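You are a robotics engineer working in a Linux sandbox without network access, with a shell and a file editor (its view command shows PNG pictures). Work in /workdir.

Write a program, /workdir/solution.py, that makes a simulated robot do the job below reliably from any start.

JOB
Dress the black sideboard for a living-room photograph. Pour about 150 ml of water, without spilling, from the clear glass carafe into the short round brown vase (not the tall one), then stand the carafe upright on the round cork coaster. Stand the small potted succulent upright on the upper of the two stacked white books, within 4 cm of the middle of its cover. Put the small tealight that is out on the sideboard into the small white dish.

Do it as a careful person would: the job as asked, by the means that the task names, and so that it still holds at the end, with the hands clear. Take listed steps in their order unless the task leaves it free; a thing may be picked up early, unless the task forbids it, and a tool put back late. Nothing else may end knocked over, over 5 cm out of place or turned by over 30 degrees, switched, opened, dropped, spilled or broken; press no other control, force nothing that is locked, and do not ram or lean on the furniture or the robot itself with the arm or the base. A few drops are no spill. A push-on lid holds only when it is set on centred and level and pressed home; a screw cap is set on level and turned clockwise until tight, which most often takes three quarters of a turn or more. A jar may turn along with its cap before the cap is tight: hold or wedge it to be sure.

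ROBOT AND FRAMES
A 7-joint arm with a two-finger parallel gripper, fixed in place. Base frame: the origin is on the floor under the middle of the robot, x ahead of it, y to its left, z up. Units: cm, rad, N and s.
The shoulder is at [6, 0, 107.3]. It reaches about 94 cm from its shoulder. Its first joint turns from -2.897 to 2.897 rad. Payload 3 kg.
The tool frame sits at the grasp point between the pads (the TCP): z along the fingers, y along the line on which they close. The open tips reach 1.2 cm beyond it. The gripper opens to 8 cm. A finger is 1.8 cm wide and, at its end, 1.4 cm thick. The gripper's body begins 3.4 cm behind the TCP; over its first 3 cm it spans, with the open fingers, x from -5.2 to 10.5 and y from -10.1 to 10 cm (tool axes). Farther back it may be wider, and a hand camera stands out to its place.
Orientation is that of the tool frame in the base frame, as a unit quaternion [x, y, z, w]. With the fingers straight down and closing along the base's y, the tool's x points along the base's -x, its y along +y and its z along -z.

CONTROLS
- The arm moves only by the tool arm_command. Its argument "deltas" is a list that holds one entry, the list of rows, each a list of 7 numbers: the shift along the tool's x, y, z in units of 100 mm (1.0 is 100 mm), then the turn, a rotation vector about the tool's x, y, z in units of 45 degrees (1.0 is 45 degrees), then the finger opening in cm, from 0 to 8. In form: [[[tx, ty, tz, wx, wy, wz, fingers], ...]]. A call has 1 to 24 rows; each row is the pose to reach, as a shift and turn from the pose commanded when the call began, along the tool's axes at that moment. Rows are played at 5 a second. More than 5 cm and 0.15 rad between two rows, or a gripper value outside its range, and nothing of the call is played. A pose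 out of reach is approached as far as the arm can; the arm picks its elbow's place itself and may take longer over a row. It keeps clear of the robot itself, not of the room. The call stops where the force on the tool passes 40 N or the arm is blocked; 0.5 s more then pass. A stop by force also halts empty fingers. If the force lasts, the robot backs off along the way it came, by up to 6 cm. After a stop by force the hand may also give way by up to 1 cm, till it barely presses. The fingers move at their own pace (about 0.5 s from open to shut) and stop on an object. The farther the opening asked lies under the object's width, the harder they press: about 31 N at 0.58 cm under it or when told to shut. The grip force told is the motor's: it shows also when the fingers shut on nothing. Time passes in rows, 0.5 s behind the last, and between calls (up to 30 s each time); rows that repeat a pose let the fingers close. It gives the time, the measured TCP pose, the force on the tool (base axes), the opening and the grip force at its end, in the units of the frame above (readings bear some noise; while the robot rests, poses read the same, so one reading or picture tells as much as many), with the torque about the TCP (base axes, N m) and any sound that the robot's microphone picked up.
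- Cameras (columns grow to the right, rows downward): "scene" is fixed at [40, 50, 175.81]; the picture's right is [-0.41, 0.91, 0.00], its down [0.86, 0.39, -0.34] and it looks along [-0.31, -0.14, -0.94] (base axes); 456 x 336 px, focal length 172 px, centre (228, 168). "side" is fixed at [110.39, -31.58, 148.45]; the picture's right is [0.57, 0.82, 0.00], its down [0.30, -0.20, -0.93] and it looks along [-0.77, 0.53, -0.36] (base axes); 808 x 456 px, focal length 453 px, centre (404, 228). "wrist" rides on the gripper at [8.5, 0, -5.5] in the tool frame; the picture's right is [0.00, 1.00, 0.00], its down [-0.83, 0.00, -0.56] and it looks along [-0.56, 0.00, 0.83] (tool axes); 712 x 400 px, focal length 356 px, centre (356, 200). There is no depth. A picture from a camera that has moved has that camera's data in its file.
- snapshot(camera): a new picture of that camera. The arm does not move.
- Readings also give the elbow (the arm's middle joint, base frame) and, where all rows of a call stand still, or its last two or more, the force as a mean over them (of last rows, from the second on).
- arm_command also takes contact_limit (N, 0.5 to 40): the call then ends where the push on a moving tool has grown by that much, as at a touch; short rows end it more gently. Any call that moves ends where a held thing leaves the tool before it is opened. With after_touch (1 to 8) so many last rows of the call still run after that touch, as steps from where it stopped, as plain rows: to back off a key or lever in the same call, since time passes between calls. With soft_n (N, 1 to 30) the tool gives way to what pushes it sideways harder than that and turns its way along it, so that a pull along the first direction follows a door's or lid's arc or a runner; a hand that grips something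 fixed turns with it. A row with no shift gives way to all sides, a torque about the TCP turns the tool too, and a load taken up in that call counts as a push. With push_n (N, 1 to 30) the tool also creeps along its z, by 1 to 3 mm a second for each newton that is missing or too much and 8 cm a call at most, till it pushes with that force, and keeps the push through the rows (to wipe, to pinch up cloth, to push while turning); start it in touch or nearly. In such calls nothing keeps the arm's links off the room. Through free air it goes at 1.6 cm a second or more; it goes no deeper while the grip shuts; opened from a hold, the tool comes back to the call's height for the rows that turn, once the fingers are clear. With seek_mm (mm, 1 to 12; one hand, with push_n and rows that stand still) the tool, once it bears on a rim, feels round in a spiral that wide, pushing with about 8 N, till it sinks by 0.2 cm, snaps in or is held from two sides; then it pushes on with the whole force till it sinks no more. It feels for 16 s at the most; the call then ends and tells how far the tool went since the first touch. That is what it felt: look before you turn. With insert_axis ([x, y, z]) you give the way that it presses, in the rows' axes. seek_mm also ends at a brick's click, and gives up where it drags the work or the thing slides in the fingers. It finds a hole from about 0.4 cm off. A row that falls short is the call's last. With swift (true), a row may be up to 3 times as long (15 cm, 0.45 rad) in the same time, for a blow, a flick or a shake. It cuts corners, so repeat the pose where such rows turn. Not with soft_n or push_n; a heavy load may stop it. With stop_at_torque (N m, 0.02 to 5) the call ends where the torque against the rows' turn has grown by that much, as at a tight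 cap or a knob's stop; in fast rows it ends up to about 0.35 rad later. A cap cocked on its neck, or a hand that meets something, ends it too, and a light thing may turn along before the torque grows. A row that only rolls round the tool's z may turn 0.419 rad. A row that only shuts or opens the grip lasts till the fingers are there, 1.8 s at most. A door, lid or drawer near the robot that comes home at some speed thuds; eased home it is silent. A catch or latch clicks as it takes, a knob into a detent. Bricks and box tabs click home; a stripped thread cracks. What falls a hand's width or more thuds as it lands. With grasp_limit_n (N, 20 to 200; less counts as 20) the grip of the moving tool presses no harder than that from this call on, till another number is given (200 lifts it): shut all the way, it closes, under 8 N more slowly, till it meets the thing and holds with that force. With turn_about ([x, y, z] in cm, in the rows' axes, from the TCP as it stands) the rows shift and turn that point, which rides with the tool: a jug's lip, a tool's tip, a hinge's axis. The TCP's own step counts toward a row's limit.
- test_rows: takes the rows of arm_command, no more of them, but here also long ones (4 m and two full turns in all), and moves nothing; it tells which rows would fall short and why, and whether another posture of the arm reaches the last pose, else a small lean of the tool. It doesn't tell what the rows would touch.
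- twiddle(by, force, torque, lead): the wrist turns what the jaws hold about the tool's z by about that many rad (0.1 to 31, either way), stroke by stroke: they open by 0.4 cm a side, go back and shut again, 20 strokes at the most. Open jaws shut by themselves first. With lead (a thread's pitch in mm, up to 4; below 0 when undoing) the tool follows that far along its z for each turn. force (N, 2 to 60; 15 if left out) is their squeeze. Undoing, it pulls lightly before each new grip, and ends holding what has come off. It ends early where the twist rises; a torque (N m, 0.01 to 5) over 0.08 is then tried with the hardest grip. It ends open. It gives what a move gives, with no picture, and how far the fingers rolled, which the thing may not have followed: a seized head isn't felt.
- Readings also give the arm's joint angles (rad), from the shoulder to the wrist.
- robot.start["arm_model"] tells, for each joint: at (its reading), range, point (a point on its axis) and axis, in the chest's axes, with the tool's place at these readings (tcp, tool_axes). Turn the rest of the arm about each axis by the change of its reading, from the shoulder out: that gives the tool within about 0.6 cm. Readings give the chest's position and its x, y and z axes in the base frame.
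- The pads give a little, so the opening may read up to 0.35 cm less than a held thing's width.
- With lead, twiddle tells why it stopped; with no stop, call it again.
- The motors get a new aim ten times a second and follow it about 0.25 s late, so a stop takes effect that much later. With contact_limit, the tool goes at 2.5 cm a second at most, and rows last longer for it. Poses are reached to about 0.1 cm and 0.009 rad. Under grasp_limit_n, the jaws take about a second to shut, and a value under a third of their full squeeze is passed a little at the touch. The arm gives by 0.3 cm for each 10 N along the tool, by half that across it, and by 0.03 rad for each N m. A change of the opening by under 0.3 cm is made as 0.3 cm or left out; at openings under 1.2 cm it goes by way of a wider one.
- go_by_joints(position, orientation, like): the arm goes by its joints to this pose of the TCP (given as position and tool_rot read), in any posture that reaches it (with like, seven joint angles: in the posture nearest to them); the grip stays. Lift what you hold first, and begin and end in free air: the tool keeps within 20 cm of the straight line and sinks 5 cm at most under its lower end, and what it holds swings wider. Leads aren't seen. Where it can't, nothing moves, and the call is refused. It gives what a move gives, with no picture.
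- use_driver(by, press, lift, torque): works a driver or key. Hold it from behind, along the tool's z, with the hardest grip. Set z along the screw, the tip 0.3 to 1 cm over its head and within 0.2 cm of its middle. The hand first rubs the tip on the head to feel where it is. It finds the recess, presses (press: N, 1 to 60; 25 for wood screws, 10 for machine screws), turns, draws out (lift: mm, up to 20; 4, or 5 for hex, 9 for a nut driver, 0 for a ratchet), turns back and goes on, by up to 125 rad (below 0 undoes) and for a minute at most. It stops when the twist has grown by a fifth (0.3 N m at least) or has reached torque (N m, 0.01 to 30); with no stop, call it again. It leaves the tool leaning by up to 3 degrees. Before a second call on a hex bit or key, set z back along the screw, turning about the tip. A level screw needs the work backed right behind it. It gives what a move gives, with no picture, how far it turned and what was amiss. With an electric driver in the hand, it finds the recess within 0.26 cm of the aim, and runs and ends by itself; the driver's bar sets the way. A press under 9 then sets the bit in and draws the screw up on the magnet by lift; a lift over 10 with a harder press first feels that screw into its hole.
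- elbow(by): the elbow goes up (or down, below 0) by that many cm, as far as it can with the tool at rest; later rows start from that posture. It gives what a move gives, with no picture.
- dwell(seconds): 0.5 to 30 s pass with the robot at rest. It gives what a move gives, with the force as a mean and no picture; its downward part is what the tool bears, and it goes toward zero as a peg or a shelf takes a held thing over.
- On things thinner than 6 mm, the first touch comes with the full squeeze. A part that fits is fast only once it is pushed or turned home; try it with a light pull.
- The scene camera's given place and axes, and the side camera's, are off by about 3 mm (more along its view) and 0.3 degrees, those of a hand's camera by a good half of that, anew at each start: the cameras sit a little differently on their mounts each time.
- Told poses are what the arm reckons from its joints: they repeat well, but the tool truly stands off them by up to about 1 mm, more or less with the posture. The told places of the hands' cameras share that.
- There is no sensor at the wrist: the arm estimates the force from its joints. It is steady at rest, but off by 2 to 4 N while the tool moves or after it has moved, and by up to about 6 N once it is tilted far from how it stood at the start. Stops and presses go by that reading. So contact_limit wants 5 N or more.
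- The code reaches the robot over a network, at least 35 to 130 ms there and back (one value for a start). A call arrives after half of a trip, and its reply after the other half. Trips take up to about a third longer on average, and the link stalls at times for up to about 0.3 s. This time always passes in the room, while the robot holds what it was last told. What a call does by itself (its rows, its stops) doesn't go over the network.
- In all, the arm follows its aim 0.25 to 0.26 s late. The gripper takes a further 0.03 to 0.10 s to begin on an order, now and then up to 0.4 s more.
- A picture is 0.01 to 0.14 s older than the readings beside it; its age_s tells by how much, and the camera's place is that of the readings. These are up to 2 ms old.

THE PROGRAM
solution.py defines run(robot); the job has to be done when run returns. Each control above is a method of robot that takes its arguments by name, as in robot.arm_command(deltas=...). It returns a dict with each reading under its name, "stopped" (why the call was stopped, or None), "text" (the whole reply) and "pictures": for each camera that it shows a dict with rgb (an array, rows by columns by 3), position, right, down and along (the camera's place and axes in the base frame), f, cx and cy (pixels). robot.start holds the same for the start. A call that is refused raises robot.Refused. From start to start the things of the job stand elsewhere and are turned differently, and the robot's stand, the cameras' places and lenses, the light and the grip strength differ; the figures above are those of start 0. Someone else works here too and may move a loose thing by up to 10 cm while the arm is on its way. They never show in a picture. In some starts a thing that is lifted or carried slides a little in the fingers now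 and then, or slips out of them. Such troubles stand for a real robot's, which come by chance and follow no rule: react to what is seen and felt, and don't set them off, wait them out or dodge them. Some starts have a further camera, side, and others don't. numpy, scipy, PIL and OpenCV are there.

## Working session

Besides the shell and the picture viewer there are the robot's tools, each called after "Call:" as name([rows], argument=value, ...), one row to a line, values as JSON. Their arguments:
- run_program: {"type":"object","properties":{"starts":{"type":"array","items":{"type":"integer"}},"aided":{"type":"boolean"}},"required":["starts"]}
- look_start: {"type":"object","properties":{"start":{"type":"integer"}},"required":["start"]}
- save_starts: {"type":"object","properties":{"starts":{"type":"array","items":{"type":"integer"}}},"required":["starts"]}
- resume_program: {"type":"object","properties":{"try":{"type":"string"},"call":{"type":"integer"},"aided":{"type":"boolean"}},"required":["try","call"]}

Start 0 reads:
time_s: 0.0
position: [18.51, 28.09, 144.7]
tool_rot: [0.001, 1.0, 0.0, -0.001]
force: [0.0, 0.0, 0.0]
moment: [0.0, 0.0, 0.0]
width: 8.0
grip_force: 0.0
joint angles: [0.834, -0.49, 0.171, 1.527, 0.094, 2.098, 1.035]
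elbow: [-0.19, -4.8, 139.0]
chest position: [0.01, -0.01, 107.32]
chest axes: [[1.0, 0.0, 0.0], [0.0, 1.0, 0.0], [0.0, 0.0, 1.0]]
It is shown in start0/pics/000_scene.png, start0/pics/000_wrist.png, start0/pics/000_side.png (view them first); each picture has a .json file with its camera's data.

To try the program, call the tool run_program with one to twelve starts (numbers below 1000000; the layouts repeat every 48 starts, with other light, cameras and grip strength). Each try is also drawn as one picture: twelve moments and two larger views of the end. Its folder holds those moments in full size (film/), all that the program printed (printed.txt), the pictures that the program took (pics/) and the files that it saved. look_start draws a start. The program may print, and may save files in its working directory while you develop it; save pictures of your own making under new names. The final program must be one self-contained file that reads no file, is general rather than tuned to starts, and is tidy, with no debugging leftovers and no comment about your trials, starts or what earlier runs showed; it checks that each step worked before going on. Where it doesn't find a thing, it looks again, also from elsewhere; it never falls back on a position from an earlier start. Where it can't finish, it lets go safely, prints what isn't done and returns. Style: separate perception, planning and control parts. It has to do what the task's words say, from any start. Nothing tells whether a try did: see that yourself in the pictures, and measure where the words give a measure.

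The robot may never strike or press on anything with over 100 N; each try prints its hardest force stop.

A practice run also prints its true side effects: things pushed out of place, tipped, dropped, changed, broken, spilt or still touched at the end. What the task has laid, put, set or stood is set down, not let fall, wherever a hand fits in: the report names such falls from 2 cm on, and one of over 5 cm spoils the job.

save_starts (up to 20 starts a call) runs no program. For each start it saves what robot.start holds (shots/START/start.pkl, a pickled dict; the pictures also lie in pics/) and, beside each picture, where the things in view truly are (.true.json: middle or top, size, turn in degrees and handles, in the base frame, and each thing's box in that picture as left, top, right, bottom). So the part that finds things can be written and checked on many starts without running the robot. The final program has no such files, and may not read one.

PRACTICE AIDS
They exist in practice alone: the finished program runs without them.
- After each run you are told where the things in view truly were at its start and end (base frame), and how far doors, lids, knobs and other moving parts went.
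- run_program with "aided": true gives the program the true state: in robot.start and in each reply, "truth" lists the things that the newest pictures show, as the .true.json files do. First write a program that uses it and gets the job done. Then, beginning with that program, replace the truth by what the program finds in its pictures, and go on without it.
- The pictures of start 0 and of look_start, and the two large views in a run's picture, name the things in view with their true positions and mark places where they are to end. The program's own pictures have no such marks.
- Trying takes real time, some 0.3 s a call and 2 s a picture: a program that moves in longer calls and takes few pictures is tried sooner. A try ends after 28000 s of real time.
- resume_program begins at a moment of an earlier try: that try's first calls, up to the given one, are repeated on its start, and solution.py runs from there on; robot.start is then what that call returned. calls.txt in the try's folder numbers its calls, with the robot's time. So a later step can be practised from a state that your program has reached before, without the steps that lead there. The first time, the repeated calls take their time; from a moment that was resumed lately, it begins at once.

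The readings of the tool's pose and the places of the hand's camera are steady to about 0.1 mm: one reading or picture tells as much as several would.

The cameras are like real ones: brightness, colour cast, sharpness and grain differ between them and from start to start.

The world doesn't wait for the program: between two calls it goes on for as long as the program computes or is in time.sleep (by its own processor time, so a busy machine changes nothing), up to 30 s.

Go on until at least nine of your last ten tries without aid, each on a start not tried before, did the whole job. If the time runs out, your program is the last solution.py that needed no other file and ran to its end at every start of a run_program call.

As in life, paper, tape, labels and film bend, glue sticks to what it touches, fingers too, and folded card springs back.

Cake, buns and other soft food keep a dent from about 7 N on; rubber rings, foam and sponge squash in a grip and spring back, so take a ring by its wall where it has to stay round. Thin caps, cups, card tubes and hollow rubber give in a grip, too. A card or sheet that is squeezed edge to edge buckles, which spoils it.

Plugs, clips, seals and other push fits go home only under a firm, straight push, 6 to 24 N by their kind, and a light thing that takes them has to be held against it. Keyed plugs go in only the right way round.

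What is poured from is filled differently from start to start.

```bash
cd /workdir; ls -laR . | head -50; cat start0/pics/*.json; nproc; free -g; python3 -c "import cv2, numpy, scipy; print(cv2.__version__, numpy.__version__, scipy.__version__)"; python3 --version; pip list 2>/dev/null
```

```text
.:
total 16
drwxr-xr-x  4 agent agent 4096 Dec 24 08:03 .
drwxr-xr-x 22 root  root  4096 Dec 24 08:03 ..
drwxr-xr-x  2 agent agent 4096 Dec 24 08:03 pics
drwxr-xr-x  3 agent agent 4096 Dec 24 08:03 start0

./pics:
total 8
drwxr-xr-x 2 agent agent 4096 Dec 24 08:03 .
drwxr-xr-x 4 agent agent 4096 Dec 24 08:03 ..

./start0:
total 12
drwxr-xr-x 3 agent agent 4096 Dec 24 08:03 .
drwxr-xr-x 4 agent agent 4096 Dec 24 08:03 ..
drwxr-xr-x 2 agent agent 4096 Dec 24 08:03 pics

./start0/pics:
total 1228
drwxr-xr-x 2 agent agent   4096 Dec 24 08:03 .
drwxr-xr-x 3 agent agent   4096 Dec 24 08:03 ..
-rw-r--r-- 1 agent agent    193 Jan  1  1970 000_scene.json
-rw-r--r-- 1 agent agent 244534 Jan  1  1970 000_scene.png
-rw-r--r-- 1 agent agent    195 Jan  1  1970 000_side.json
-rw-r--r-- 1 agent agent 580380 Jan  1  1970 000_side.png
-rw-r--r-- 1 agent agent    191 Jan  1  1970 000_wrist.json
-rw-r--r-- 1 agent agent 408869 Jan  1  1970 000_wrist.png
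{"position": [40.0, 50.0, 175.81], "right": [-0.4135, 0.9105, 0.0], "down": [0.857, 0.3892, -0.3377], "along": [-0.3075, -0.1396, -0.9413], "f": 171.7, "cx": 228.0, "cy": 168.0, "age_s": 0.074}{"position": [110.39, -31.58, 148.45], "right": [0.5651, 0.825, 0.0], "down": [0.2987, -0.2046, -0.9322], "along": [-0.7691, 0.5268, -0.362], "f": 452.6, "cx": 404.0, "cy": 228.0, "age_s": 0.084}{"position": [9.95, 28.14, 150.11], "right": [0.002, 1.0, -0.0005], "down": [0.828, -0.0013, 0.5607], "along": [0.5607, -0.0016, -0.828], "f": 356.3, "cx": 356.0, "cy": 200.0, "age_s": 0.072}2
               total        used        free      shared  buff/cache   available
Mem:               3           0           3           0           0           3
Swap:              0           0           0
4.12.0 2.3.5 1.16.1
Python 3.13.15
```

View /workdir/start0/pics/000_scene.png

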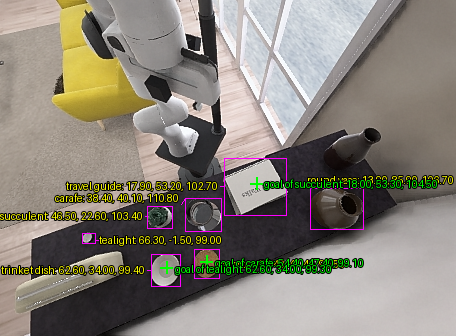

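View /workdir/start0/pics/000_wrist.png

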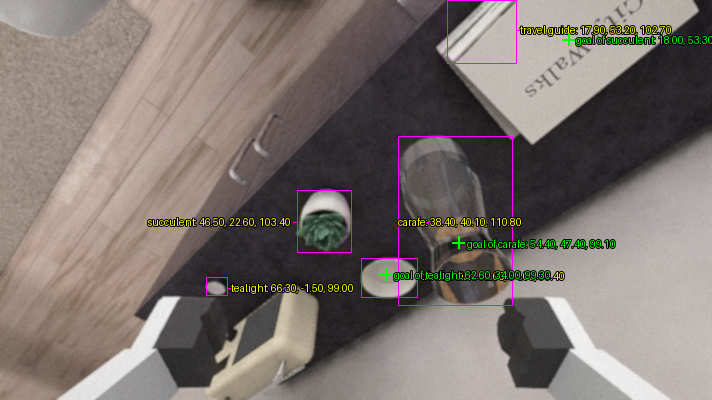

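View /workdir/start0/pics/000_side.png

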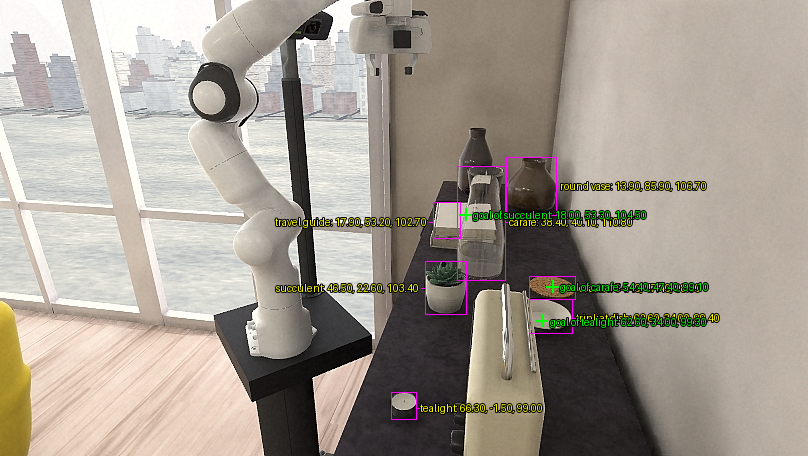

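Call:
save_starts(starts=[0,1,2,3,4,5,6,7,8,9,10,11,12,13,14,15,16,17,18,19])

```text
shots/0: start.pkl, pics/000_scene.true.json, pics/000_wrist.true.json, pics/000_side.true.json
shots/1: start.pkl, pics/000_scene.true.json, pics/000_wrist.true.json, pics/000_side.true.json
shots/2: start.pkl, pics/000_scene.true.json, pics/000_wrist.true.json, pics/000_side.true.json
shots/3: start.pkl, pics/000_scene.true.json, pics/000_wrist.true.json, pics/000_side.true.json
shots/4: start.pkl, pics/000_scene.true.json, pics/000_wrist.true.json, pics/000_side.true.json
shots/5: start.pkl, pics/000_scene.true.json, pics/000_wrist.true.json, pics/000_side.true.json
shots/6: start.pkl, pics/000_scene.true.json, pics/000_wrist.true.json, pics/000_side.true.json
shots/7: start.pkl, pics/000_scene.true.json, pics/000_wrist.true.json, pics/000_side.true.json
shots/8: start.pkl, pics/000_scene.true.json, pics/000_wrist.true.json, pics/000_side.true.json
shots/9: start.pkl, pics/000_scene.true.json, pics/000_wrist.true.json, pics/000_side.true.json
shots/10: start.pkl, pics/000_scene.true.json, pics/000_wrist.true.json, pics/000_side.true.json
shots/11: start.pkl, pics/000_scene.true.json, pics/000_wrist.true.json, pics/000_side.true.json
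shots/12: start.pkl, pics/000_scene.true.json, pics/000_wrist.true.json, pics/000_side.true.json
shots/13: start.pkl, pics/000_scene.true.json, pics/000_wrist.true.json, pics/000_side.true.json
shots/14: start.pkl, pics/000_scene.true.json, pics/000_wrist.true.json, pics/000_side.true.json
shots/15: start.pkl, pics/000_scene.true.json, pics/000_wrist.true.json, pics/000_side.true.json
shots/16: start.pkl, pics/000_scene.true.json, pics/000_wrist.true.json, pics/000_side.true.json
shots/17: start.pkl, pics/000_scene.true.json, pics/000_wrist.true.json, pics/000_side.true.json
shots/18: start.pkl, pics/000_scene.true.json, pics/000_wrist.true.json, pics/000_side.true.json
shots/19: start.pkl, pics/000_scene.true.json, pics/000_wrist.true.json, pics/000_side.true.json
```

```bash
cd /workdir; ls -la shots/0 shots/0/pics; for c in scene wrist side; do cat shots/0/pics/000_$c.true.json; echo; done; python3 -c "
import pickle,pprint
d=pickle.load(open('shots/0/start.pkl','rb'))
for k,v in d.items():
    if k=='pictures':
        for c,p in v.items(): print(c,{a:(b.shape if a=='rgb' else b) for a,b in p.items()})
    else: print(k); pprint.pprint(v,width=200)
"
```

```text
shots/0:
total 2380
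drwxr-xr-x  3 agent agent    4096 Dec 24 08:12 .
drwxr-xr-x 22 agent agent    4096 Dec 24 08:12 ..
drwxr-xr-x  2 agent agent    4096 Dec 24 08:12 pics
-rw-r--r--  1 agent agent 2422430 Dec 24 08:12 start.pkl

shots/0/pics:
total 1240
drwxr-xr-x 2 agent agent   4096 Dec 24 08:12 .
drwxr-xr-x 3 agent agent   4096 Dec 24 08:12 ..
-rw-r--r-- 1 agent agent    193 Jan  1  1970 000_scene.json
-rw-r--r-- 1 agent agent 233373 Jan  1  1970 000_scene.png
-rw-r--r-- 1 agent agent   1170 Jan  1  1970 000_scene.true.json
-rw-r--r-- 1 agent agent    195 Jan  1  1970 000_side.json
-rw-r--r-- 1 agent agent 584332 Jan  1  1970 000_side.png
-rw-r--r-- 1 agent agent   1172 Jan  1  1970 000_side.true.json
-rw-r--r-- 1 agent agent    191 Jan  1  1970 000_wrist.json
-rw-r--r-- 1 agent agent 416692 Jan  1  1970 000_wrist.png
-rw-r--r-- 1 agent agent   1111 Jan  1  1970 000_wrist.true.json
{"time_s": 0.0, "things": [{"name": "carafe", "centre": [38.4, 40.1, 110.8], "size": [11.0, 11.0, 25.2], "yaw": -100.0, "tilt": 0, "foot_top_z": [98.2, 123.4], "box": [185, 198, 221, 231]}, {"name": "round vase", "centre": [13.9, 85.9, 106.7], "size": [16.0, 15.6, 17.1], "yaw": -103.0, "tilt": 0, "foot_top_z": [98.2, 115.3], "box": [310, 188, 363, 229]}, {"name": "coaster", "centre": [54.4, 47.4, 98.5], "size": [10.0, 10.0, 0.6], "yaw": 114.0, "tilt": 0, "foot_top_z": [98.2, 98.8], "box": [194, 249, 219, 278]}, {"name": "succulent", "centre": [46.5, 22.6, 103.4], "size": [8.4, 8.4, 10.5], "yaw": 59.0, "tilt": 0, "foot_top_z": [98.2, 108.7], "box": [147, 206, 172, 228]}, {"name": "travel guide", "centre": [17.9, 53.2, 102.7], "size": [22.0, 17.3, 3.0], "yaw": -41.0, "tilt": 0, "foot_top_z": [101.2, 104.2], "box": [224, 158, 286, 215]}, {"name": "tealight", "centre": [66.3, -1.5, 99.0], "size": [3.8, 3.8, 1.7],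 "yaw": 45.0, "tilt": 0, "foot_top_z": [98.2, 99.9], "box": [82, 233, 95, 243]}, {"name": "trinket dish", "centre": [62.6, 34.0, 99.4], "size": [11.0, 11.0, 2.4], "yaw": -136.0, "tilt": 0, "foot_top_z": [98.2, 100.6], "box": [151, 254, 180, 286]}]}
{"time_s": 0.0, "things": [{"name": "carafe", "centre": [38.4, 40.1, 110.8], "size": [11.0, 11.0, 25.2], "yaw": -100.0, "tilt": 0, "foot_top_z": [98.2, 123.4], "box": [398, 136, 512, 305]}, {"name": "round vase", "centre": [13.9, 85.9, 106.7], "size": [16.0, 15.6, 17.1], "yaw": -103.0, "tilt": 0, "foot_top_z": [98.2, 115.3]}, {"name": "coaster", "centre": [54.4, 47.4, 98.5], "size": [10.0, 10.0, 0.6], "yaw": 114.0, "tilt": 0, "foot_top_z": [98.2, 98.8]}, {"name": "succulent", "centre": [46.5, 22.6, 103.4], "size": [8.4, 8.4, 10.5], "yaw": 59.0, "tilt": 0, "foot_top_z": [98.2, 108.7], "box": [297, 190, 351, 252]}, {"name": "travel guide", "centre": [17.9, 53.2, 102.7], "size": [22.0, 17.3, 3.0], "yaw": -41.0, "tilt": 0, "foot_top_z": [101.2, 104.2], "box": [447, 0, 516, 63]}, {"name": "tealight", "centre": [66.3, -1.5, 99.0], "size": [3.8, 3.8, 1.7], "yaw": 45.0, "tilt": 0, "foot_top_z": [98.2, 99.9], "box": [206, 277, 227, 295]}, {"name": "trinket dish", "centre": [62.6, 34.0, 99.4], "size": [11.0, 11.0, 2.4], "yaw": -136.0, "tilt": 0, "foot_top_z": [98.2, 100.6], "box": [361, 258, 417, 297]}]}
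{"time_s": 0.0, "things": [{"name": "carafe", "centre": [38.4, 40.1, 110.8], "size": [11.0, 11.0, 25.2], "yaw": -100.0, "tilt": 0, "foot_top_z": [98.2, 123.4], "box": [457, 166, 505, 280]}, {"name": "round vase", "centre": [13.9, 85.9, 106.7], "size": [16.0, 15.6, 17.1], "yaw": -103.0, "tilt": 0, "foot_top_z": [98.2, 115.3], "box": [506, 157, 556, 215]}, {"name": "coaster", "centre": [54.4, 47.4, 98.5], "size": [10.0, 10.0, 0.6], "yaw": 114.0, "tilt": 0, "foot_top_z": [98.2, 98.8], "box": [529, 276, 575, 299]}, {"name": "succulent", "centre": [46.5, 22.6, 103.4], "size": [8.4, 8.4, 10.5], "yaw": 59.0, "tilt": 0, "foot_top_z": [98.2, 108.7], "box": [425, 261, 466, 314]}, {"name": "travel guide", "centre": [17.9, 53.2, 102.7], "size": [22.0, 17.3, 3.0], "yaw": -41.0, "tilt": 0, "foot_top_z": [101.2, 104.2], "box": [433, 202, 460, 238]}, {"name": "tealight", "centre": [66.3, -1.5, 99.0], "size": [3.8, 3.8, 1.7], "yaw": 45.0, "tilt": 0, "foot_top_z": [98.2, 99.9], "box": [391, 392, 416, 419]}, {"name": "trinket dish", "centre": [62.6, 34.0, 99.4], "size": [11.0, 11.0, 2.4], "yaw": -136.0, "tilt": 0, "foot_top_z": [98.2, 100.6], "box": [529, 299, 572, 333]}]}
stopped
None
text
('time_s: 0.0\n'
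 'position: [18.51, 28.09, 144.7]\n'
 'tool_rot: [0.001, 1.0, 0.0, -0.001]\n'
 'force: [0.0, 0.0, 0.0]\n'
 'moment: [0.0, 0.0, 0.0]\n'
 'width: 8.0\n'
 'grip_force: 0.0\n'
 'joint angles: [0.834, -0.49, 0.171, 1.527, 0.094, 2.098, 1.035]\n'
 'elbow: [-0.19, -4.8, 139.0]\n'
 'chest position: [0.01, -0.01, 107.32]\n'
 'chest axes: [[1.0, 0.0, 0.0], [0.0, 1.0, 0.0], [0.0, 0.0, 1.0]]')
time_s
0.0
position
[18.51, 28.09, 144.7]
tool_rot
[0.001, 1.0, 0.0, -0.001]
force
[0.0, 0.0, 0.0]
moment
[0.0, 0.0, 0.0]
width
8.0
grip_force
0.0
joint angles
[0.834, -0.49, 0.171, 1.527, 0.094, 2.098, 1.035]
elbow
[-0.19, -4.8, 139.0]
chest position
[0.01, -0.01, 107.32]
chest axes
[[1.0, 0.0, 0.0], [0.0, 1.0, 0.0], [0.0, 0.0, 1.0]]
scene {'position': array([ 40.  ,  50.  , 175.81]), 'right': array([-0.4135,  0.9105,  0.    ]), 'down': array([ 0.857 ,  0.3892, -0.3377]), 'along': array([-0.3075, -0.1396, -0.9413]), 'f': 171.7, 'cx': 228.0, 'cy': 168.0, 'age_s': 0.074, 'rgb': (336, 456, 3)}
wrist {'position': array([  9.95,  28.14, 150.11]), 'right': array([ 2.e-03,  1.e+00, -5.e-04]), 'down': array([ 0.828 , -0.0013,  0.5607]), 'along': array([ 0.5607, -0.0016, -0.828 ]), 'f': 356.3, 'cx': 356.0, 'cy': 200.0, 'age_s': 0.072, 'rgb': (400, 712, 3)}
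side {'position': array([110.39, -31.58, 148.45]), 'right': array([0.5651, 0.825 , 0.    ]), 'down': array([ 0.2987, -0.2046, -0.9322]), 'along': array([-0.7691,  0.5268, -0.362 ]), 'f': 452.6, 'cx': 404.0, 'cy': 228.0, 'age_s': 0.084, 'rgb': (456, 808, 3)}
arm_model
{'at': [0.83427, -0.49096, 0.17069, 1.52716, 0.09407, 2.09858, 1.03498],
 'axis': [[0.0, 0.0, 1.0], [-0.7409, 0.6717, 0.0], [-0.3166, -0.3493, 0.8819], [-0.8307, 0.5509, -0.0801], [0.4436, 0.742, 0.5026], [-0.8586, 0.5126, 0.0012], [-0.0016, -0.0004, -1.0]],
 'point': [[6.0, 0.0, 0.0], [6.0, 0.0, 0.0], [-4.01, -11.04, 27.87], [-0.23, -4.78, 31.7], [14.03, 20.56, 58.1], [14.03, 20.56, 58.1], [18.53, 28.11, 47.39]],
 'range': [[-2.86234, 2.86234], [-1.72788, 1.72788], [-2.86234, 2.86234], [0.10472, 3.03687], [-2.86234, 2.86234], [-0.57596, 3.12414], [-3.64774, 2.07694]],
 'slides': [False, False, False, False, False, False, False],
 'tcp': [18.51, 28.1, 37.39],
 'tool_axes': [[-1.0, 0.0024, 0.0016], [0.0024, 1.0, -0.0004], [-0.0016, -0.0004, -1.0]]}
```

Call:
save_starts(starts=[20,21,22,23,24,25,26,27,28,29,30,31,32,33,34,35])

```text
shots/20: start.pkl, pics/000_scene.true.json, pics/000_wrist.true.json, pics/000_side.true.json
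shots/21: start.pkl, pics/000_scene.true.json, pics/000_wrist.true.json, pics/000_side.true.json
shots/22: start.pkl, pics/000_scene.true.json, pics/000_wrist.true.json, pics/000_side.true.json
shots/23: start.pkl, pics/000_scene.true.json, pics/000_wrist.true.json, pics/000_side.true.json
shots/24: start.pkl, pics/000_scene.true.json, pics/000_wrist.true.json, pics/000_side.true.json
shots/25: start.pkl, pics/000_scene.true.json, pics/000_wrist.true.json, pics/000_side.true.json
shots/26: start.pkl, pics/000_scene.true.json, pics/000_wrist.true.json, pics/000_side.true.json
shots/27: start.pkl, pics/000_scene.true.json, pics/000_wrist.true.json, pics/000_side.true.json
shots/28: start.pkl, pics/000_scene.true.json, pics/000_wrist.true.json, pics/000_side.true.json
shots/29: start.pkl, pics/000_scene.true.json, pics/000_wrist.true.json, pics/000_side.true.json
shots/30: start.pkl, pics/000_scene.true.json, pics/000_wrist.true.json, pics/000_side.true.json
shots/31: start.pkl, pics/000_scene.true.json, pics/000_wrist.true.json, pics/000_side.true.json
shots/32: start.pkl, pics/000_scene.true.json, pics/000_wrist.true.json, pics/000_side.true.json
shots/33: start.pkl, pics/000_scene.true.json, pics/000_wrist.true.json, pics/000_side.true.json
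shots/34: start.pkl, pics/000_scene.true.json, pics/000_wrist.true.json, pics/000_side.true.json
shots/35: start.pkl, pics/000_scene.true.json, pics/000_wrist.true.json, pics/000_side.true.json
```

```bash
cd /workdir; cat > summ.py <<'E'
import pickle,json,glob,numpy as np,os,sys
ids=sorted(int(x) for x in os.listdir('shots'))
for i in ids:
    d=pickle.load(open(f'shots/{i}/start.pkl','rb'))
    t=json.load(open(f'shots/{i}/pics/000_scene.true.json'))['things']
    print(i,'tcp',d['position'],'chest',d['chest position'][2],'cams',[(c,np.round(p['position']).tolist(),p['f']) for c,p in d['pictures'].items()])
    print('   ',' | '.join(f"{x['name'][:5]} {x['centre'][:2]} {x['size']} {x['foot_top_z'][0]}" for x in t))
E
python3 summ.py
```

```text
0 tcp [18.51, 28.09, 144.7] chest 107.32 cams [('scene', [40.0, 50.0, 176.0], 171.7), ('wrist', [10.0, 28.0, 150.0], 356.3), ('side', [110.0, -32.0, 148.0], 452.6)]
    caraf [38.4, 40.1] [11.0, 11.0, 25.2] 98.2 | round [13.9, 85.9] [16.0, 15.6, 17.1] 98.2 | coast [54.4, 47.4] [10.0, 10.0, 0.6] 98.2 | succu [46.5, 22.6] [8.4, 8.4, 10.5] 98.2 | trave [17.9, 53.2] [22.0, 17.3, 3.0] 101.2 | teali [66.3, -1.5] [3.8, 3.8, 1.7] 98.2 | trink [62.6, 34.0] [11.0, 11.0, 2.4] 98.2
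1 tcp [29.36, -16.31, 146.86] chest 107.3 cams [('scene', [22.0, 50.0, 176.0], 157.6), ('wrist', [21.0, -16.0, 152.0], 356.3), ('side', [-15.0, -64.0, 166.0], 579.4)]
    caraf [41.2, 6.1] [11.0, 11.0, 25.2] 98.2 | round [38.9, 56.8] [16.0, 15.6, 17.1] 98.2 | coast [63.0, 9.7] [10.0, 10.0, 0.6] 98.2 | succu [42.5, -13.0] [8.4, 8.4, 10.5] 98.2 | trave [49.9, 34.7] [22.0, 17.3, 3.0] 101.2 | teali [40.0, -37.6] [3.8, 3.8, 1.7] 98.2 | trink [63.6, -4.4] [11.0, 11.0, 2.4] 98.2
2 tcp [2.74, 48.51, 136.22] chest 107.31 cams [('scene', [22.0, 50.0, 176.0], 152.8), ('wrist', [-6.0, 48.0, 142.0], 356.3), ('side', [118.0, -16.0, 150.0], 418.5)]
    caraf [37.6, 35.1] [11.0, 11.0, 25.2] 98.2 | round [14.9, 82.5] [16.0, 15.6, 17.1] 98.2 | coast [53.8, 53.5] [10.0, 10.0, 0.6] 98.2 | succu [52.7, 26.2] [8.4, 8.4, 10.5] 98.2 | trave [29.4, 64.7] [22.0, 17.3, 3.0] 101.2 | teali [79.3, 15.3] [3.8, 3.8, 1.7] 98.2 | trink [65.5, 45.0] [11.0, 11.0, 2.4] 98.2
3 tcp [36.68, 9.63, 138.73] chest 107.31 cams [('scene', [40.0, 50.0, 176.0], 153.2), ('wrist', [28.0, 10.0, 144.0], 356.3), ('side', [52.0, -53.0, 158.0], 461.1)]
    caraf [30.8, 46.4] [11.0, 11.0, 25.2] 98.2 | round [3.0, 79.8] [16.0, 15.6, 17.1] 98.2 | coast [53.0, 53.1] [10.0, 10.0, 0.6] 98.2 | succu [41.9, 27.2] [8.4, 8.4, 10.5] 98.2 | trave [19.9, 64.7] [22.0, 17.3, 3.0] 101.2 | teali [63.6, 4.4] [3.8, 3.8, 1.7] 98.2 | trink [67.2, 40.1] [11.0, 11.0, 2.4] 98.2
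4 tcp [44.95, 1.19, 142.85] chest 107.31 cams [('scene', [22.0, 50.0, 176.0], 152.8), ('wrist', [36.0, 1.0, 148.0], 356.3), ('side', [93.0, -52.0, 141.0], 481.9)]
    caraf [35.8, 28.8] [11.0, 11.0, 25.2] 98.2 | round [24.1, 78.4] [16.0, 15.6, 17.1] 98.2 | coast [51.2, 43.7] [10.0, 10.0, 0.6] 98.2 | succu [51.2, 18.2] [8.4, 8.4, 10.5] 98.2 | trave [26.9, 50.7] [22.0, 17.3, 3.0] 101.2 | teali [72.5, 2.0] [3.8, 3.8, 1.7] 98.2 | trink [64.6, 8.5] [11.0, 11.0, 2.4] 98.2
5 tcp [3.96, 40.86, 141.59] chest 107.3 cams [('scene', [22.0, 65.0, 176.0], 187.5), ('wrist', [-5.0, 41.0, 147.0], 356.3), ('side', [89.0, -32.0, 160.0], 391.7)]Traceback (most recent call last):
  File "/workdir/summ.py", line 7, in <module>
    print('   ',' | '.join(f"{x['name'][:5]} {x['centre'][:2]} {x['size']} {x['foot_top_z'][0]}" for x in t))
                ~~~~~~~~~~^^^^^^^^^^^^^^^^^^^^^^^^^^^^^^^^^^^^^^^^^^^^^^^^^^^^^^^^^^^^^^^^^^^^^^^^^^^^^^^^^^
  File "/workdir/summ.py", line 7, in <genexpr>
    print('   ',' | '.join(f"{x['name'][:5]} {x['centre'][:2]} {x['size']} {x['foot_top_z'][0]}" for x in t))
                                                                ~^^^^^^^^
KeyError: 'size'
```

```bash
cd /workdir; cat shots/5/pics/000_scene.true.json; echo; cat > summ.py <<'E'
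import pickle,json,glob,numpy as np,os,sys
ids=sorted(int(x) for x in os.listdir('shots'))
for i in ids:
    d=pickle.load(open(f'shots/{i}/start.pkl','rb'))
    T={}
    for c in d['pictures']:
        for x in json.load(open(f'shots/{i}/pics/000_{c}.true.json'))['things']:
            if 'size' in x: T[x['name']]=x
    print(i,np.round(d['position']).astype(int).tolist(),[(np.round(p['position']).astype(int).tolist(),int(p['f'])) for c,p in d['pictures'].items() if c!='wrist'],' '.join(f"{n[:3]}{np.round(x['centre'][:2]).astype(int).tolist()}".replace(' ','') for n,x in sorted(T.items())), T['carafe']['foot_top_z'][0], len({tuple(x['size']) for x in T.values()}))
E
python3 summ.py
cat > mont.py <<'E'
import sys,cv2,numpy as np
def montage(ims,cols,out,scale=1):
    h=max(i.shape[0] for i in ims);w=max(i.shape[1] for i in ims)
    rows=(len(ims)+cols-1)//cols
    M=np.zeros((rows*h,cols*w,3),np.uint8)
    for k,i in enumerate(ims):
        M[k//cols*h:k//cols*h+i.shape[0],k%cols*w:k%cols*w+i.shape[1]]=i
    if scale!=1: M=cv2.resize(M,None,fx=scale,fy=scale,interpolation=cv2.INTER_AREA if scale<1 else cv2.INTER_CUBIC)
    cv2.imwrite(out,M)
if __name__=='__main__':
    montage([cv2.imread(f) for f in sys.argv[4:]],int(sys.argv[2]),sys.argv[1],float(sys.argv[3]))
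E
mkdir -p v; python3 mont.py v/a.jpg 4 1 shots/{1,2,3,4,5,6,7,8,9,10,11,12}/pics/000_scene.png
```

```text
{"time_s": 0.0, "things": [{"name": "carafe", "centre": [39.0, 48.9, 110.8], "size": [11.0, 11.0, 25.2], "yaw": -148.0, "tilt": 0, "foot_top_z": [98.2, 123.4], "box": [148, 165, 196, 207]}, {"name": "round vase", "centre": [7.1, 82.4, 106.7], "size": [16.0, 15.6, 17.1], "yaw": -57.0, "tilt": 0, "foot_top_z": [98.2, 115.3], "box": [252, 254, 303, 312]}, {"name": "coaster", "centre": [41.6, 29.5, 98.5], "size": [10.0, 10.0, 0.6], "yaw": -48.0, "tilt": 0, "foot_top_z": [98.2, 98.8], "box": [164, 141, 187, 162]}, {"name": "succulent", "centre": [60.1, 27.9, 103.4], "size": [8.4, 8.4, 10.5], "yaw": -44.0, "tilt": 0, "foot_top_z": [98.2, 108.7], "box": [116, 135, 142, 159]}, {"name": "travel guide", "centre": [17.2, 60.4, 102.7], "size": [22.0, 17.3, 3.0], "yaw": -41.0, "tilt": 0, "foot_top_z": [101.2, 104.2], "box": [228, 181, 276, 215]}, {"name": "tealight", "centre": [62.6, 6.9, 99.0], "size": [3.8, 3.8, 1.7], "yaw": -48.0, "tilt": 0, "foot_top_z": [98.2, 99.9], "box": [126, 107, 136, 116]}, {"name": "trinket dish", "centre": [55.9, 43.3, 99.4], "size": [11.0, 11.0, 2.4], "yaw": -176.0, "tilt": 0, "foot_top_z": [98.2, 100.6], "box": [126, 171, 151, 197]}, {"name": "travel guide cover", "centre": [17.4, 60.7, 104.0], "handles": [[22.7, 66.8, 104.0]], "moves": "turns", "axis": [0.75, -0.66, 0.0], "pivot": [11.9, 54.3, 104.0], "now": -0.0, "shut_open": [0.0, 178.0], "box": [202, 183, 275, 255]}]}
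0 [19, 28, 145] [([40, 50, 176], 171), ([110, -32, 148], 452)] car[38,40] coa[54,47] rou[14,86] suc[46,23] tea[66,-2] tra[18,53] tri[63,34] 98.2 7
1 [29, -16, 147] [([22, 50, 176], 157), ([-15, -64, 166], 579)] car[41,6] coa[63,10] rou[39,57] suc[42,-13] tea[40,-38] tra[50,35] tri[64,-4] 98.2 7
2 [3, 49, 136] [([22, 50, 176], 152), ([118, -16, 150], 418)] car[38,35] coa[54,54] rou[15,82] suc[53,26] tea[79,15] tra[29,65] tri[66,45] 98.2 7
3 [37, 10, 139] [([40, 50, 176], 153), ([52, -53, 158], 461)] car[31,46] coa[53,53] rou[3,80] suc[42,27] tea[64,4] tra[20,65] tri[67,40] 98.2 7
4 [45, 1, 143] [([22, 50, 176], 152), ([93, -52, 141], 481)] car[36,29] coa[51,44] rou[24,78] suc[51,18] tea[72,2] tra[27,51] tri[65,8] 98.2 7
5 [4, 41, 142] [([22, 65, 176], 187), ([89, -32, 160], 391)] car[39,49] coa[42,30] rou[7,82] suc[60,28] tea[63,7] tra[17,60] tri[56,43] 98.2 7
6 [40, -9, 142] [([5, -65, 176], 152), ([12, -64, 159], 427)] car[45,3] coa[64,10] rou[54,59] suc[46,-11] tea[54,-25] tra[59,35] tri[72,-5] 98.2 7
7 [9, 40, 139] [([40, 50, 176], 173), ([56, -59, 156], 463)] car[35,33] coa[48,44] gar[23,54] rou[14,76] suc[46,19] tea[67,2] tra[23,54] tri[60,29] 98.2 8
8 [7, 33, 146] [([22, 65, 176], 152), ([48, -42, 160], 465)] car[31,39] coa[46,55] rou[10,91] suc[47,35] tea[45,19] tra[18,67] tri[56,26] 98.2 7
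9 [29, 17, 148] [([22, 65, 176], 152), ([23, -59, 139], 586)] car[47,30] coa[55,43] rou[15,81] suc[57,20] tea[65,7] tra[20,50] tri[70,28] 98.2 7
10 [31, 27, 141] [([40, 50, 176], 162), ([40, -39, 151], 526)] car[32,39] coa[44,58] rou[5,90] suc[53,26] tea[66,44] tra[20,70] tri[52,48] 98.2 7
11 [11, 40, 142] [([40, -50, 176], 213), ([37, -59, 151], 551)] car[29,32] coa[40,49] rou[0,79] suc[39,19] tea[52,3] tra[13,58] tri[50,39] 98.2 7
12 [34, -22, 141] [([40, -50, 176], 223), ([5, -74, 153], 453)] car[45,10] coa[63,10] rou[52,59] suc[51,-6] tea[37,-27] tra[50,35] tri[69,-8] 98.2 7
13 [45, 8, 142] [([40, 50, 176], 175), ([-14, -92, 166], 626)] car[44,10] coa[66,12] rou[59,64] suc[57,-8] tea[44,-21] tra[55,41] tri[70,-8] 98.2 7
14 [29, -18, 148] [([40, -65, 176], 236), ([26, -73, 161], 423)] car[49,11] coa[68,18] rou[51,67] suc[58,-9] tea[45,-24] tra[55,43] tri[73,2] 98.2 7
15 [30, 24, 142] [([40, -50, 176], 232), ([11, -57, 162], 438)] car[55,12] coa[73,12] rou[57,61] suc[53,-1] tea[48,-16] tra[60,37] tri[79,-7] 98.2 7
16 [30, 41, 139] [([5, -50, 176], 197), ([-6, -111, 154], 626)] car[45,14] coa[63,14] gar[50,38] rou[46,63] suc[39,-3] tea[38,-30] tra[50,38] tri[65,-7] 98.2 8
17 [26, 22, 146] [([22, 50, 176], 152), ([70, -53, 155], 441)] car[45,37] coa[56,55] rou[24,84] suc[60,23] tea[69,4] tra[30,55] tri[76,31] 98.2 7
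18 [8, 44, 139] [([22, 65, 176], 201), ([94, -27, 163], 410)] car[52,32] coa[64,49] rou[7,75] suc[65,10] tea[55,16] tra[24,60] tri[67,28] 98.2 7
19 [38, 8, 146] [([40, -50, 176], 197), ([-38, -129, 171], 626)] car[50,14] coa[68,14] rou[68,64] suc[51,-28] tea[52,-18] tra[55,39] tri[69,-1] 98.2 7
20 [5, 33, 142] [([22, 50, 176], 152), ([54, -46, 158], 477)] car[39,28] coa[59,42] rou[10,66] suc[56,12] tea[57,24] tra[27,50] tri[69,28] 98.2 7
21 [21, 27, 148] [([22, 50, 176], 174), ([110, -43, 169], 626)] car[29,25] coa[41,40] rou[-2,62] suc[47,11] tea[51,23] tra[21,50] tri[62,36] 98.2 7
22 [33, -25, 144] [([40, -65, 176], 187), ([-4, -95, 162], 626)] car[56,8] coa[72,11] rou[53,59] suc[43,-19] tea[68,-20] tra[63,35] tri[71,-9] 98.2 7
23 [17, 29, 146] [([40, -50, 176], 189), ([115, -42, 167], 626)] car[32,32] coa[48,53] rou[5,81] suc[53,14] tea[44,36] tra[22,64] tri[58,43] 98.2 7
24 [38, 14, 146] [([5, 65, 176], 182), ([70, -101, 162], 626)] car[58,28] coa[63,46] rou[18,70] suc[69,14] tea[88,-2] tra[32,52] tri[75,33] 98.2 7
25 [37, -12, 146] [([22, 65, 176], 171), ([-8, -82, 148], 460)] car[43,0] coa[63,5] rou[47,54] suc[42,-26] tea[40,-46] tra[50,30] tri[63,-9] 98.2 7
26 [43, -1, 139] [([5, 50, 176], 152), ([-59, 51, 164], 596)] car[32,30] coa[53,48] rou[5,66] suc[48,18] tea[78,-1] tra[24,53] tri[69,31] 98.2 7
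27 [39, 14, 146] [([40, 50, 176], 152), ([68, -74, 163], 626)] car[39,35] coa[46,56] rou[18,77] suc[53,26] tea[65,21] tra[26,52] tri[69,32] 98.2 7
28 [42, 24, 140] [([22, 50, 176], 152), ([37, -45, 162], 609)] car[26,38] coa[46,48] rad[70,14] rou[12,86] suc[33,24] tea[46,14] tra[12,59] tri[60,39] 98.2 8
29 [48, 17, 138] [([5, 50, 176], 190), ([122, -31, 152], 426)] car[39,25] coa[52,38] rou[17,72] suc[54,9] tea[77,-7] tra[25,46] tri[71,23] 98.2 7
30 [9, 32, 147] [([22, 65, 176], 152), ([79, -40, 155], 410)] car[31,27] coa[47,49] rou[5,73] suc[43,19] tea[60,7] tra[20,55] tri[53,34] 98.2 7
31 [27, 34, 143] [([40, 50, 176], 208), ([60, -46, 162], 480)] car[36,28] coa[44,40] rou[3,66] suc[58,13] tea[69,22] tra[24,53] tri[58,32] 98.2 7
32 [30, 16, 148] [([5, 65, 176], 226), ([-33, 79, 156], 600)] car[50,13] coa[68,13] rou[73,61] suc[42,-4] tea[53,-41] tra[55,38] tri[60,-7] 98.2 7
33 [39, -5, 141] [([22, 50, 176], 201), ([1, -72, 154], 492)] car[43,-13] coa[68,-13] rou[45,42] suc[42,-30] tea[57,-30] tra[55,18] tri[70,-29] 98.2 7
34 [25, 23, 148] [([40, 50, 176], 152), ([49, -48, 138], 501)] car[43,34] coa[59,48] rou[19,76] suc[61,23] tea[49,16] tra[31,54] tri[71,39] 98.2 7
35 [42, 1, 140] [([22, -50, 160], 177), ([-7, -79, 152], 521)] car[46,-6] coa[72,-8] rou[67,42] suc[53,-36] tea[52,-47] tra[55,16] tri[72,-25] 98.2 7
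```

View /workdir/v/a.jpg

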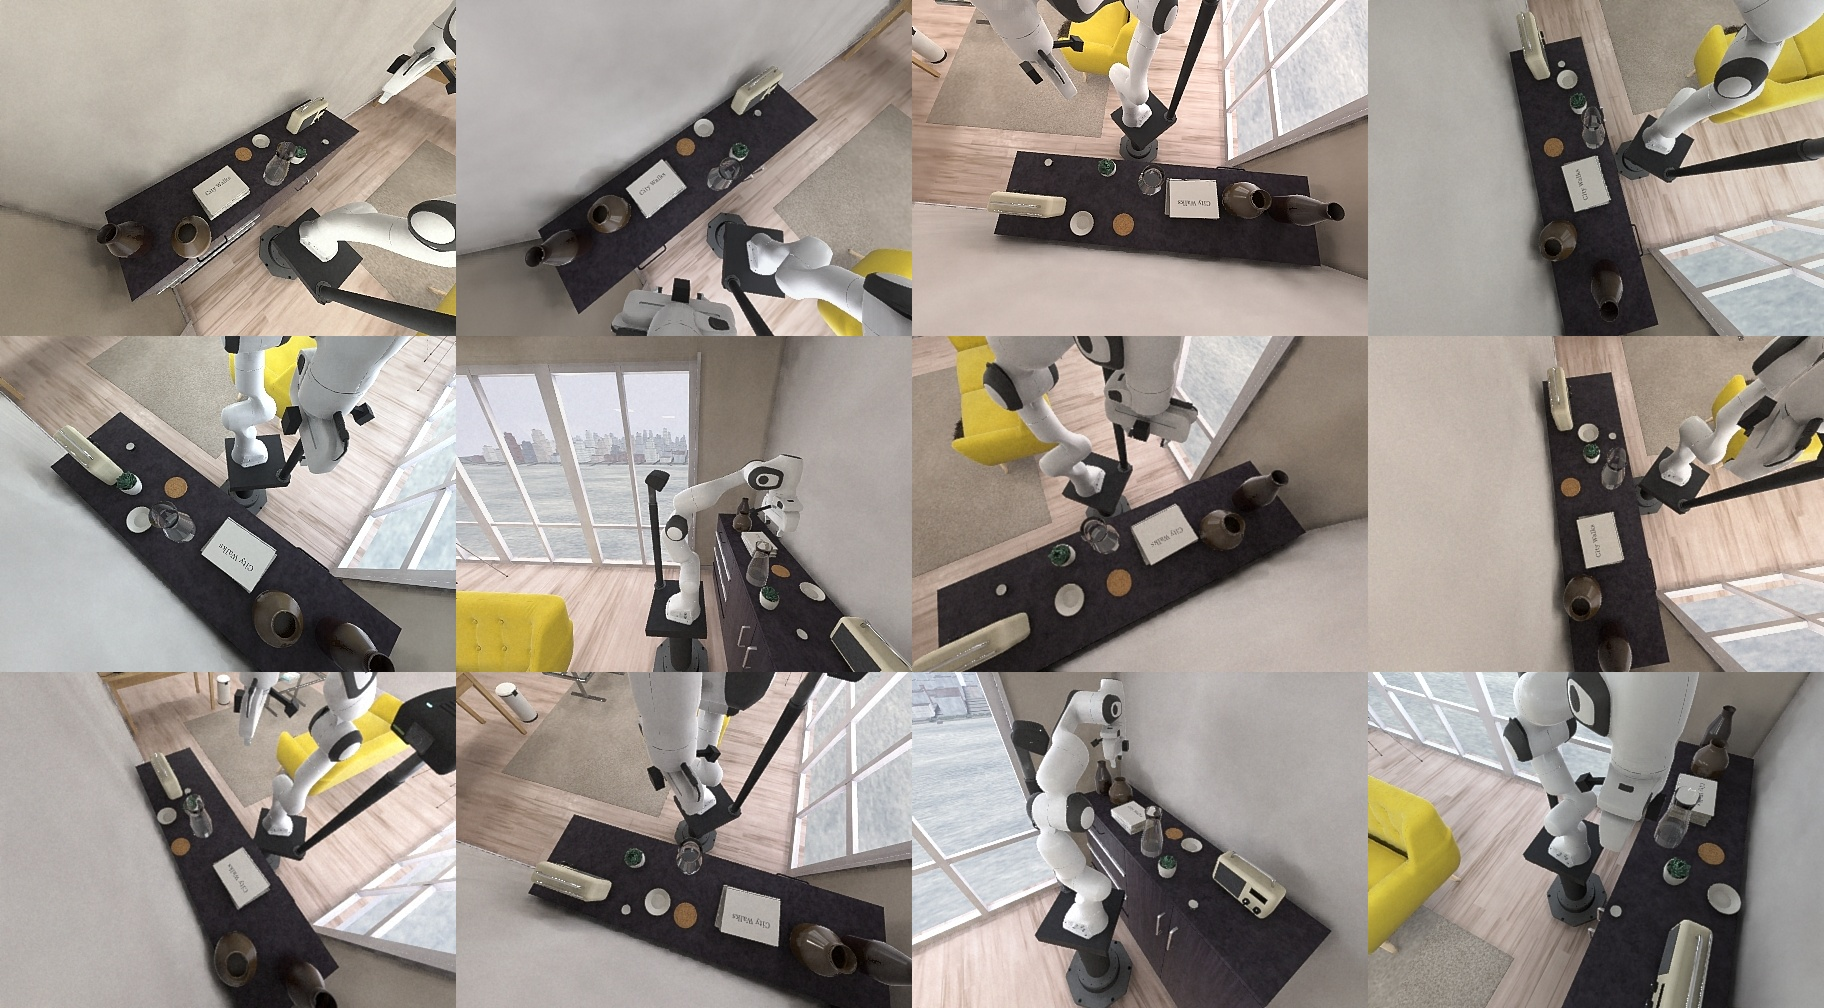

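```bash
cd /workdir; python3 mont.py v/a.jpg 2 1 shots/{1,3,9,26,28,32}/pics/000_side.png; python3 mont.py v/b.jpg 3 0.85 shots/{1,3,9,10,15,17,21,23,34}/pics/000_wrist.png; grep -ho '{"name": "\(radio\|gard\|tall\)[^}]*}' shots/*/pics/*.true.json | head; grep -ho '"name": "[^"]*"' shots/*/pics/*.true.json | sort | uniq -c
```

```text
{"name": "gardening book cover", "centre": [50.2, 38.5, 101.0], "handles": [[58.3, 38.5, 101.0]], "moves": "turns", "axis": [0.0, -1.0, 0.0], "pivot": [41.8, 38.5, 101.0], "now": -0.0, "shut_open": [0.0, 178.0]}
{"name": "gardening book", "centre": [49.8, 38.5, 99.7], "size": [24.0, 17.3, 3.0], "yaw": -90.0, "tilt": 0, "foot_top_z": [98.2, 101.2], "box": [176, 164, 203, 186]}
{"name": "gardening book cover", "centre": [50.2, 38.5, 101.0], "handles": [[58.3, 38.5, 101.0]], "moves": "turns", "axis": [0.0, -1.0, 0.0], "pivot": [41.8, 38.5, 101.0], "now": -0.0, "shut_open": [0.0, 178.0], "box": [355, 258, 423, 269]}
{"name": "gardening book", "centre": [49.8, 38.5, 99.7], "size": [24.0, 17.3, 3.0], "yaw": -90.0, "tilt": 0, "foot_top_z": [98.2, 101.2], "box": [331, 244, 423, 280]}
{"name": "gardening book cover", "centre": [50.2, 38.5, 101.0], "handles": [[58.3, 38.5, 101.0]], "moves": "turns", "axis": [0.0, -1.0, 0.0], "pivot": [41.8, 38.5, 101.0], "now": -0.0, "shut_open": [0.0, 178.0], "box": [252, 146, 432, 242]}
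{"name": "gardening book", "centre": [49.8, 38.5, 99.7], "size": [24.0, 17.3, 3.0], "yaw": -90.0, "tilt": 0, "foot_top_z": [98.2, 101.2], "box": [251, 134, 432, 146]}
{"name": "gardening book cover", "centre": [24.6, 60.5, 101.0], "handles": [[30.3, 66.2, 101.0]], "moves": "turns", "axis": [0.71, -0.71, 0.0], "pivot": [18.7, 54.6, 101.0], "now": -0.0, "shut_open": [0.0, 178.0], "box": [178, 189, 258, 251]}
{"name": "gardening book cover", "centre": [24.6, 60.5, 101.0], "handles": [[30.3, 66.2, 101.0]], "moves": "turns", "axis": [0.71, -0.71, 0.0], "pivot": [18.7, 54.6, 101.0], "now": -0.0, "shut_open": [0.0, 178.0], "box": [408, 244, 435, 248]}
{"name": "gardening book cover", "centre": [24.6, 60.5, 101.0], "handles": [[30.3, 66.2, 101.0]], "moves": "turns", "axis": [0.71, -0.71, 0.0], "pivot": [18.7, 54.6, 101.0], "now": -0.0, "shut_open": [0.0, 178.0], "box": [371, 67, 581, 249]}
{"name": "radio", "centre": [69.9, 13.8, 107.8], "size": [26.0, 8.6, 19.2], "yaw": -45.0, "tilt": 0, "foot_top_z": [98.2, 117.4], "handles": [[69.9, 13.8, 116.6]], "box": [222, 58, 242, 117]}
    108 "name": "carafe"
    108 "name": "coaster"
     12 "name": "gardening book cover"
      6 "name": "gardening book"
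      3 "name": "radio"
    108 "name": "round vase"
    108 "name": "succulent"
    108 "name": "tealight"
     21 "name": "travel guide cover"
    108 "name": "travel guide"
    108 "name": "trinket dish"
```

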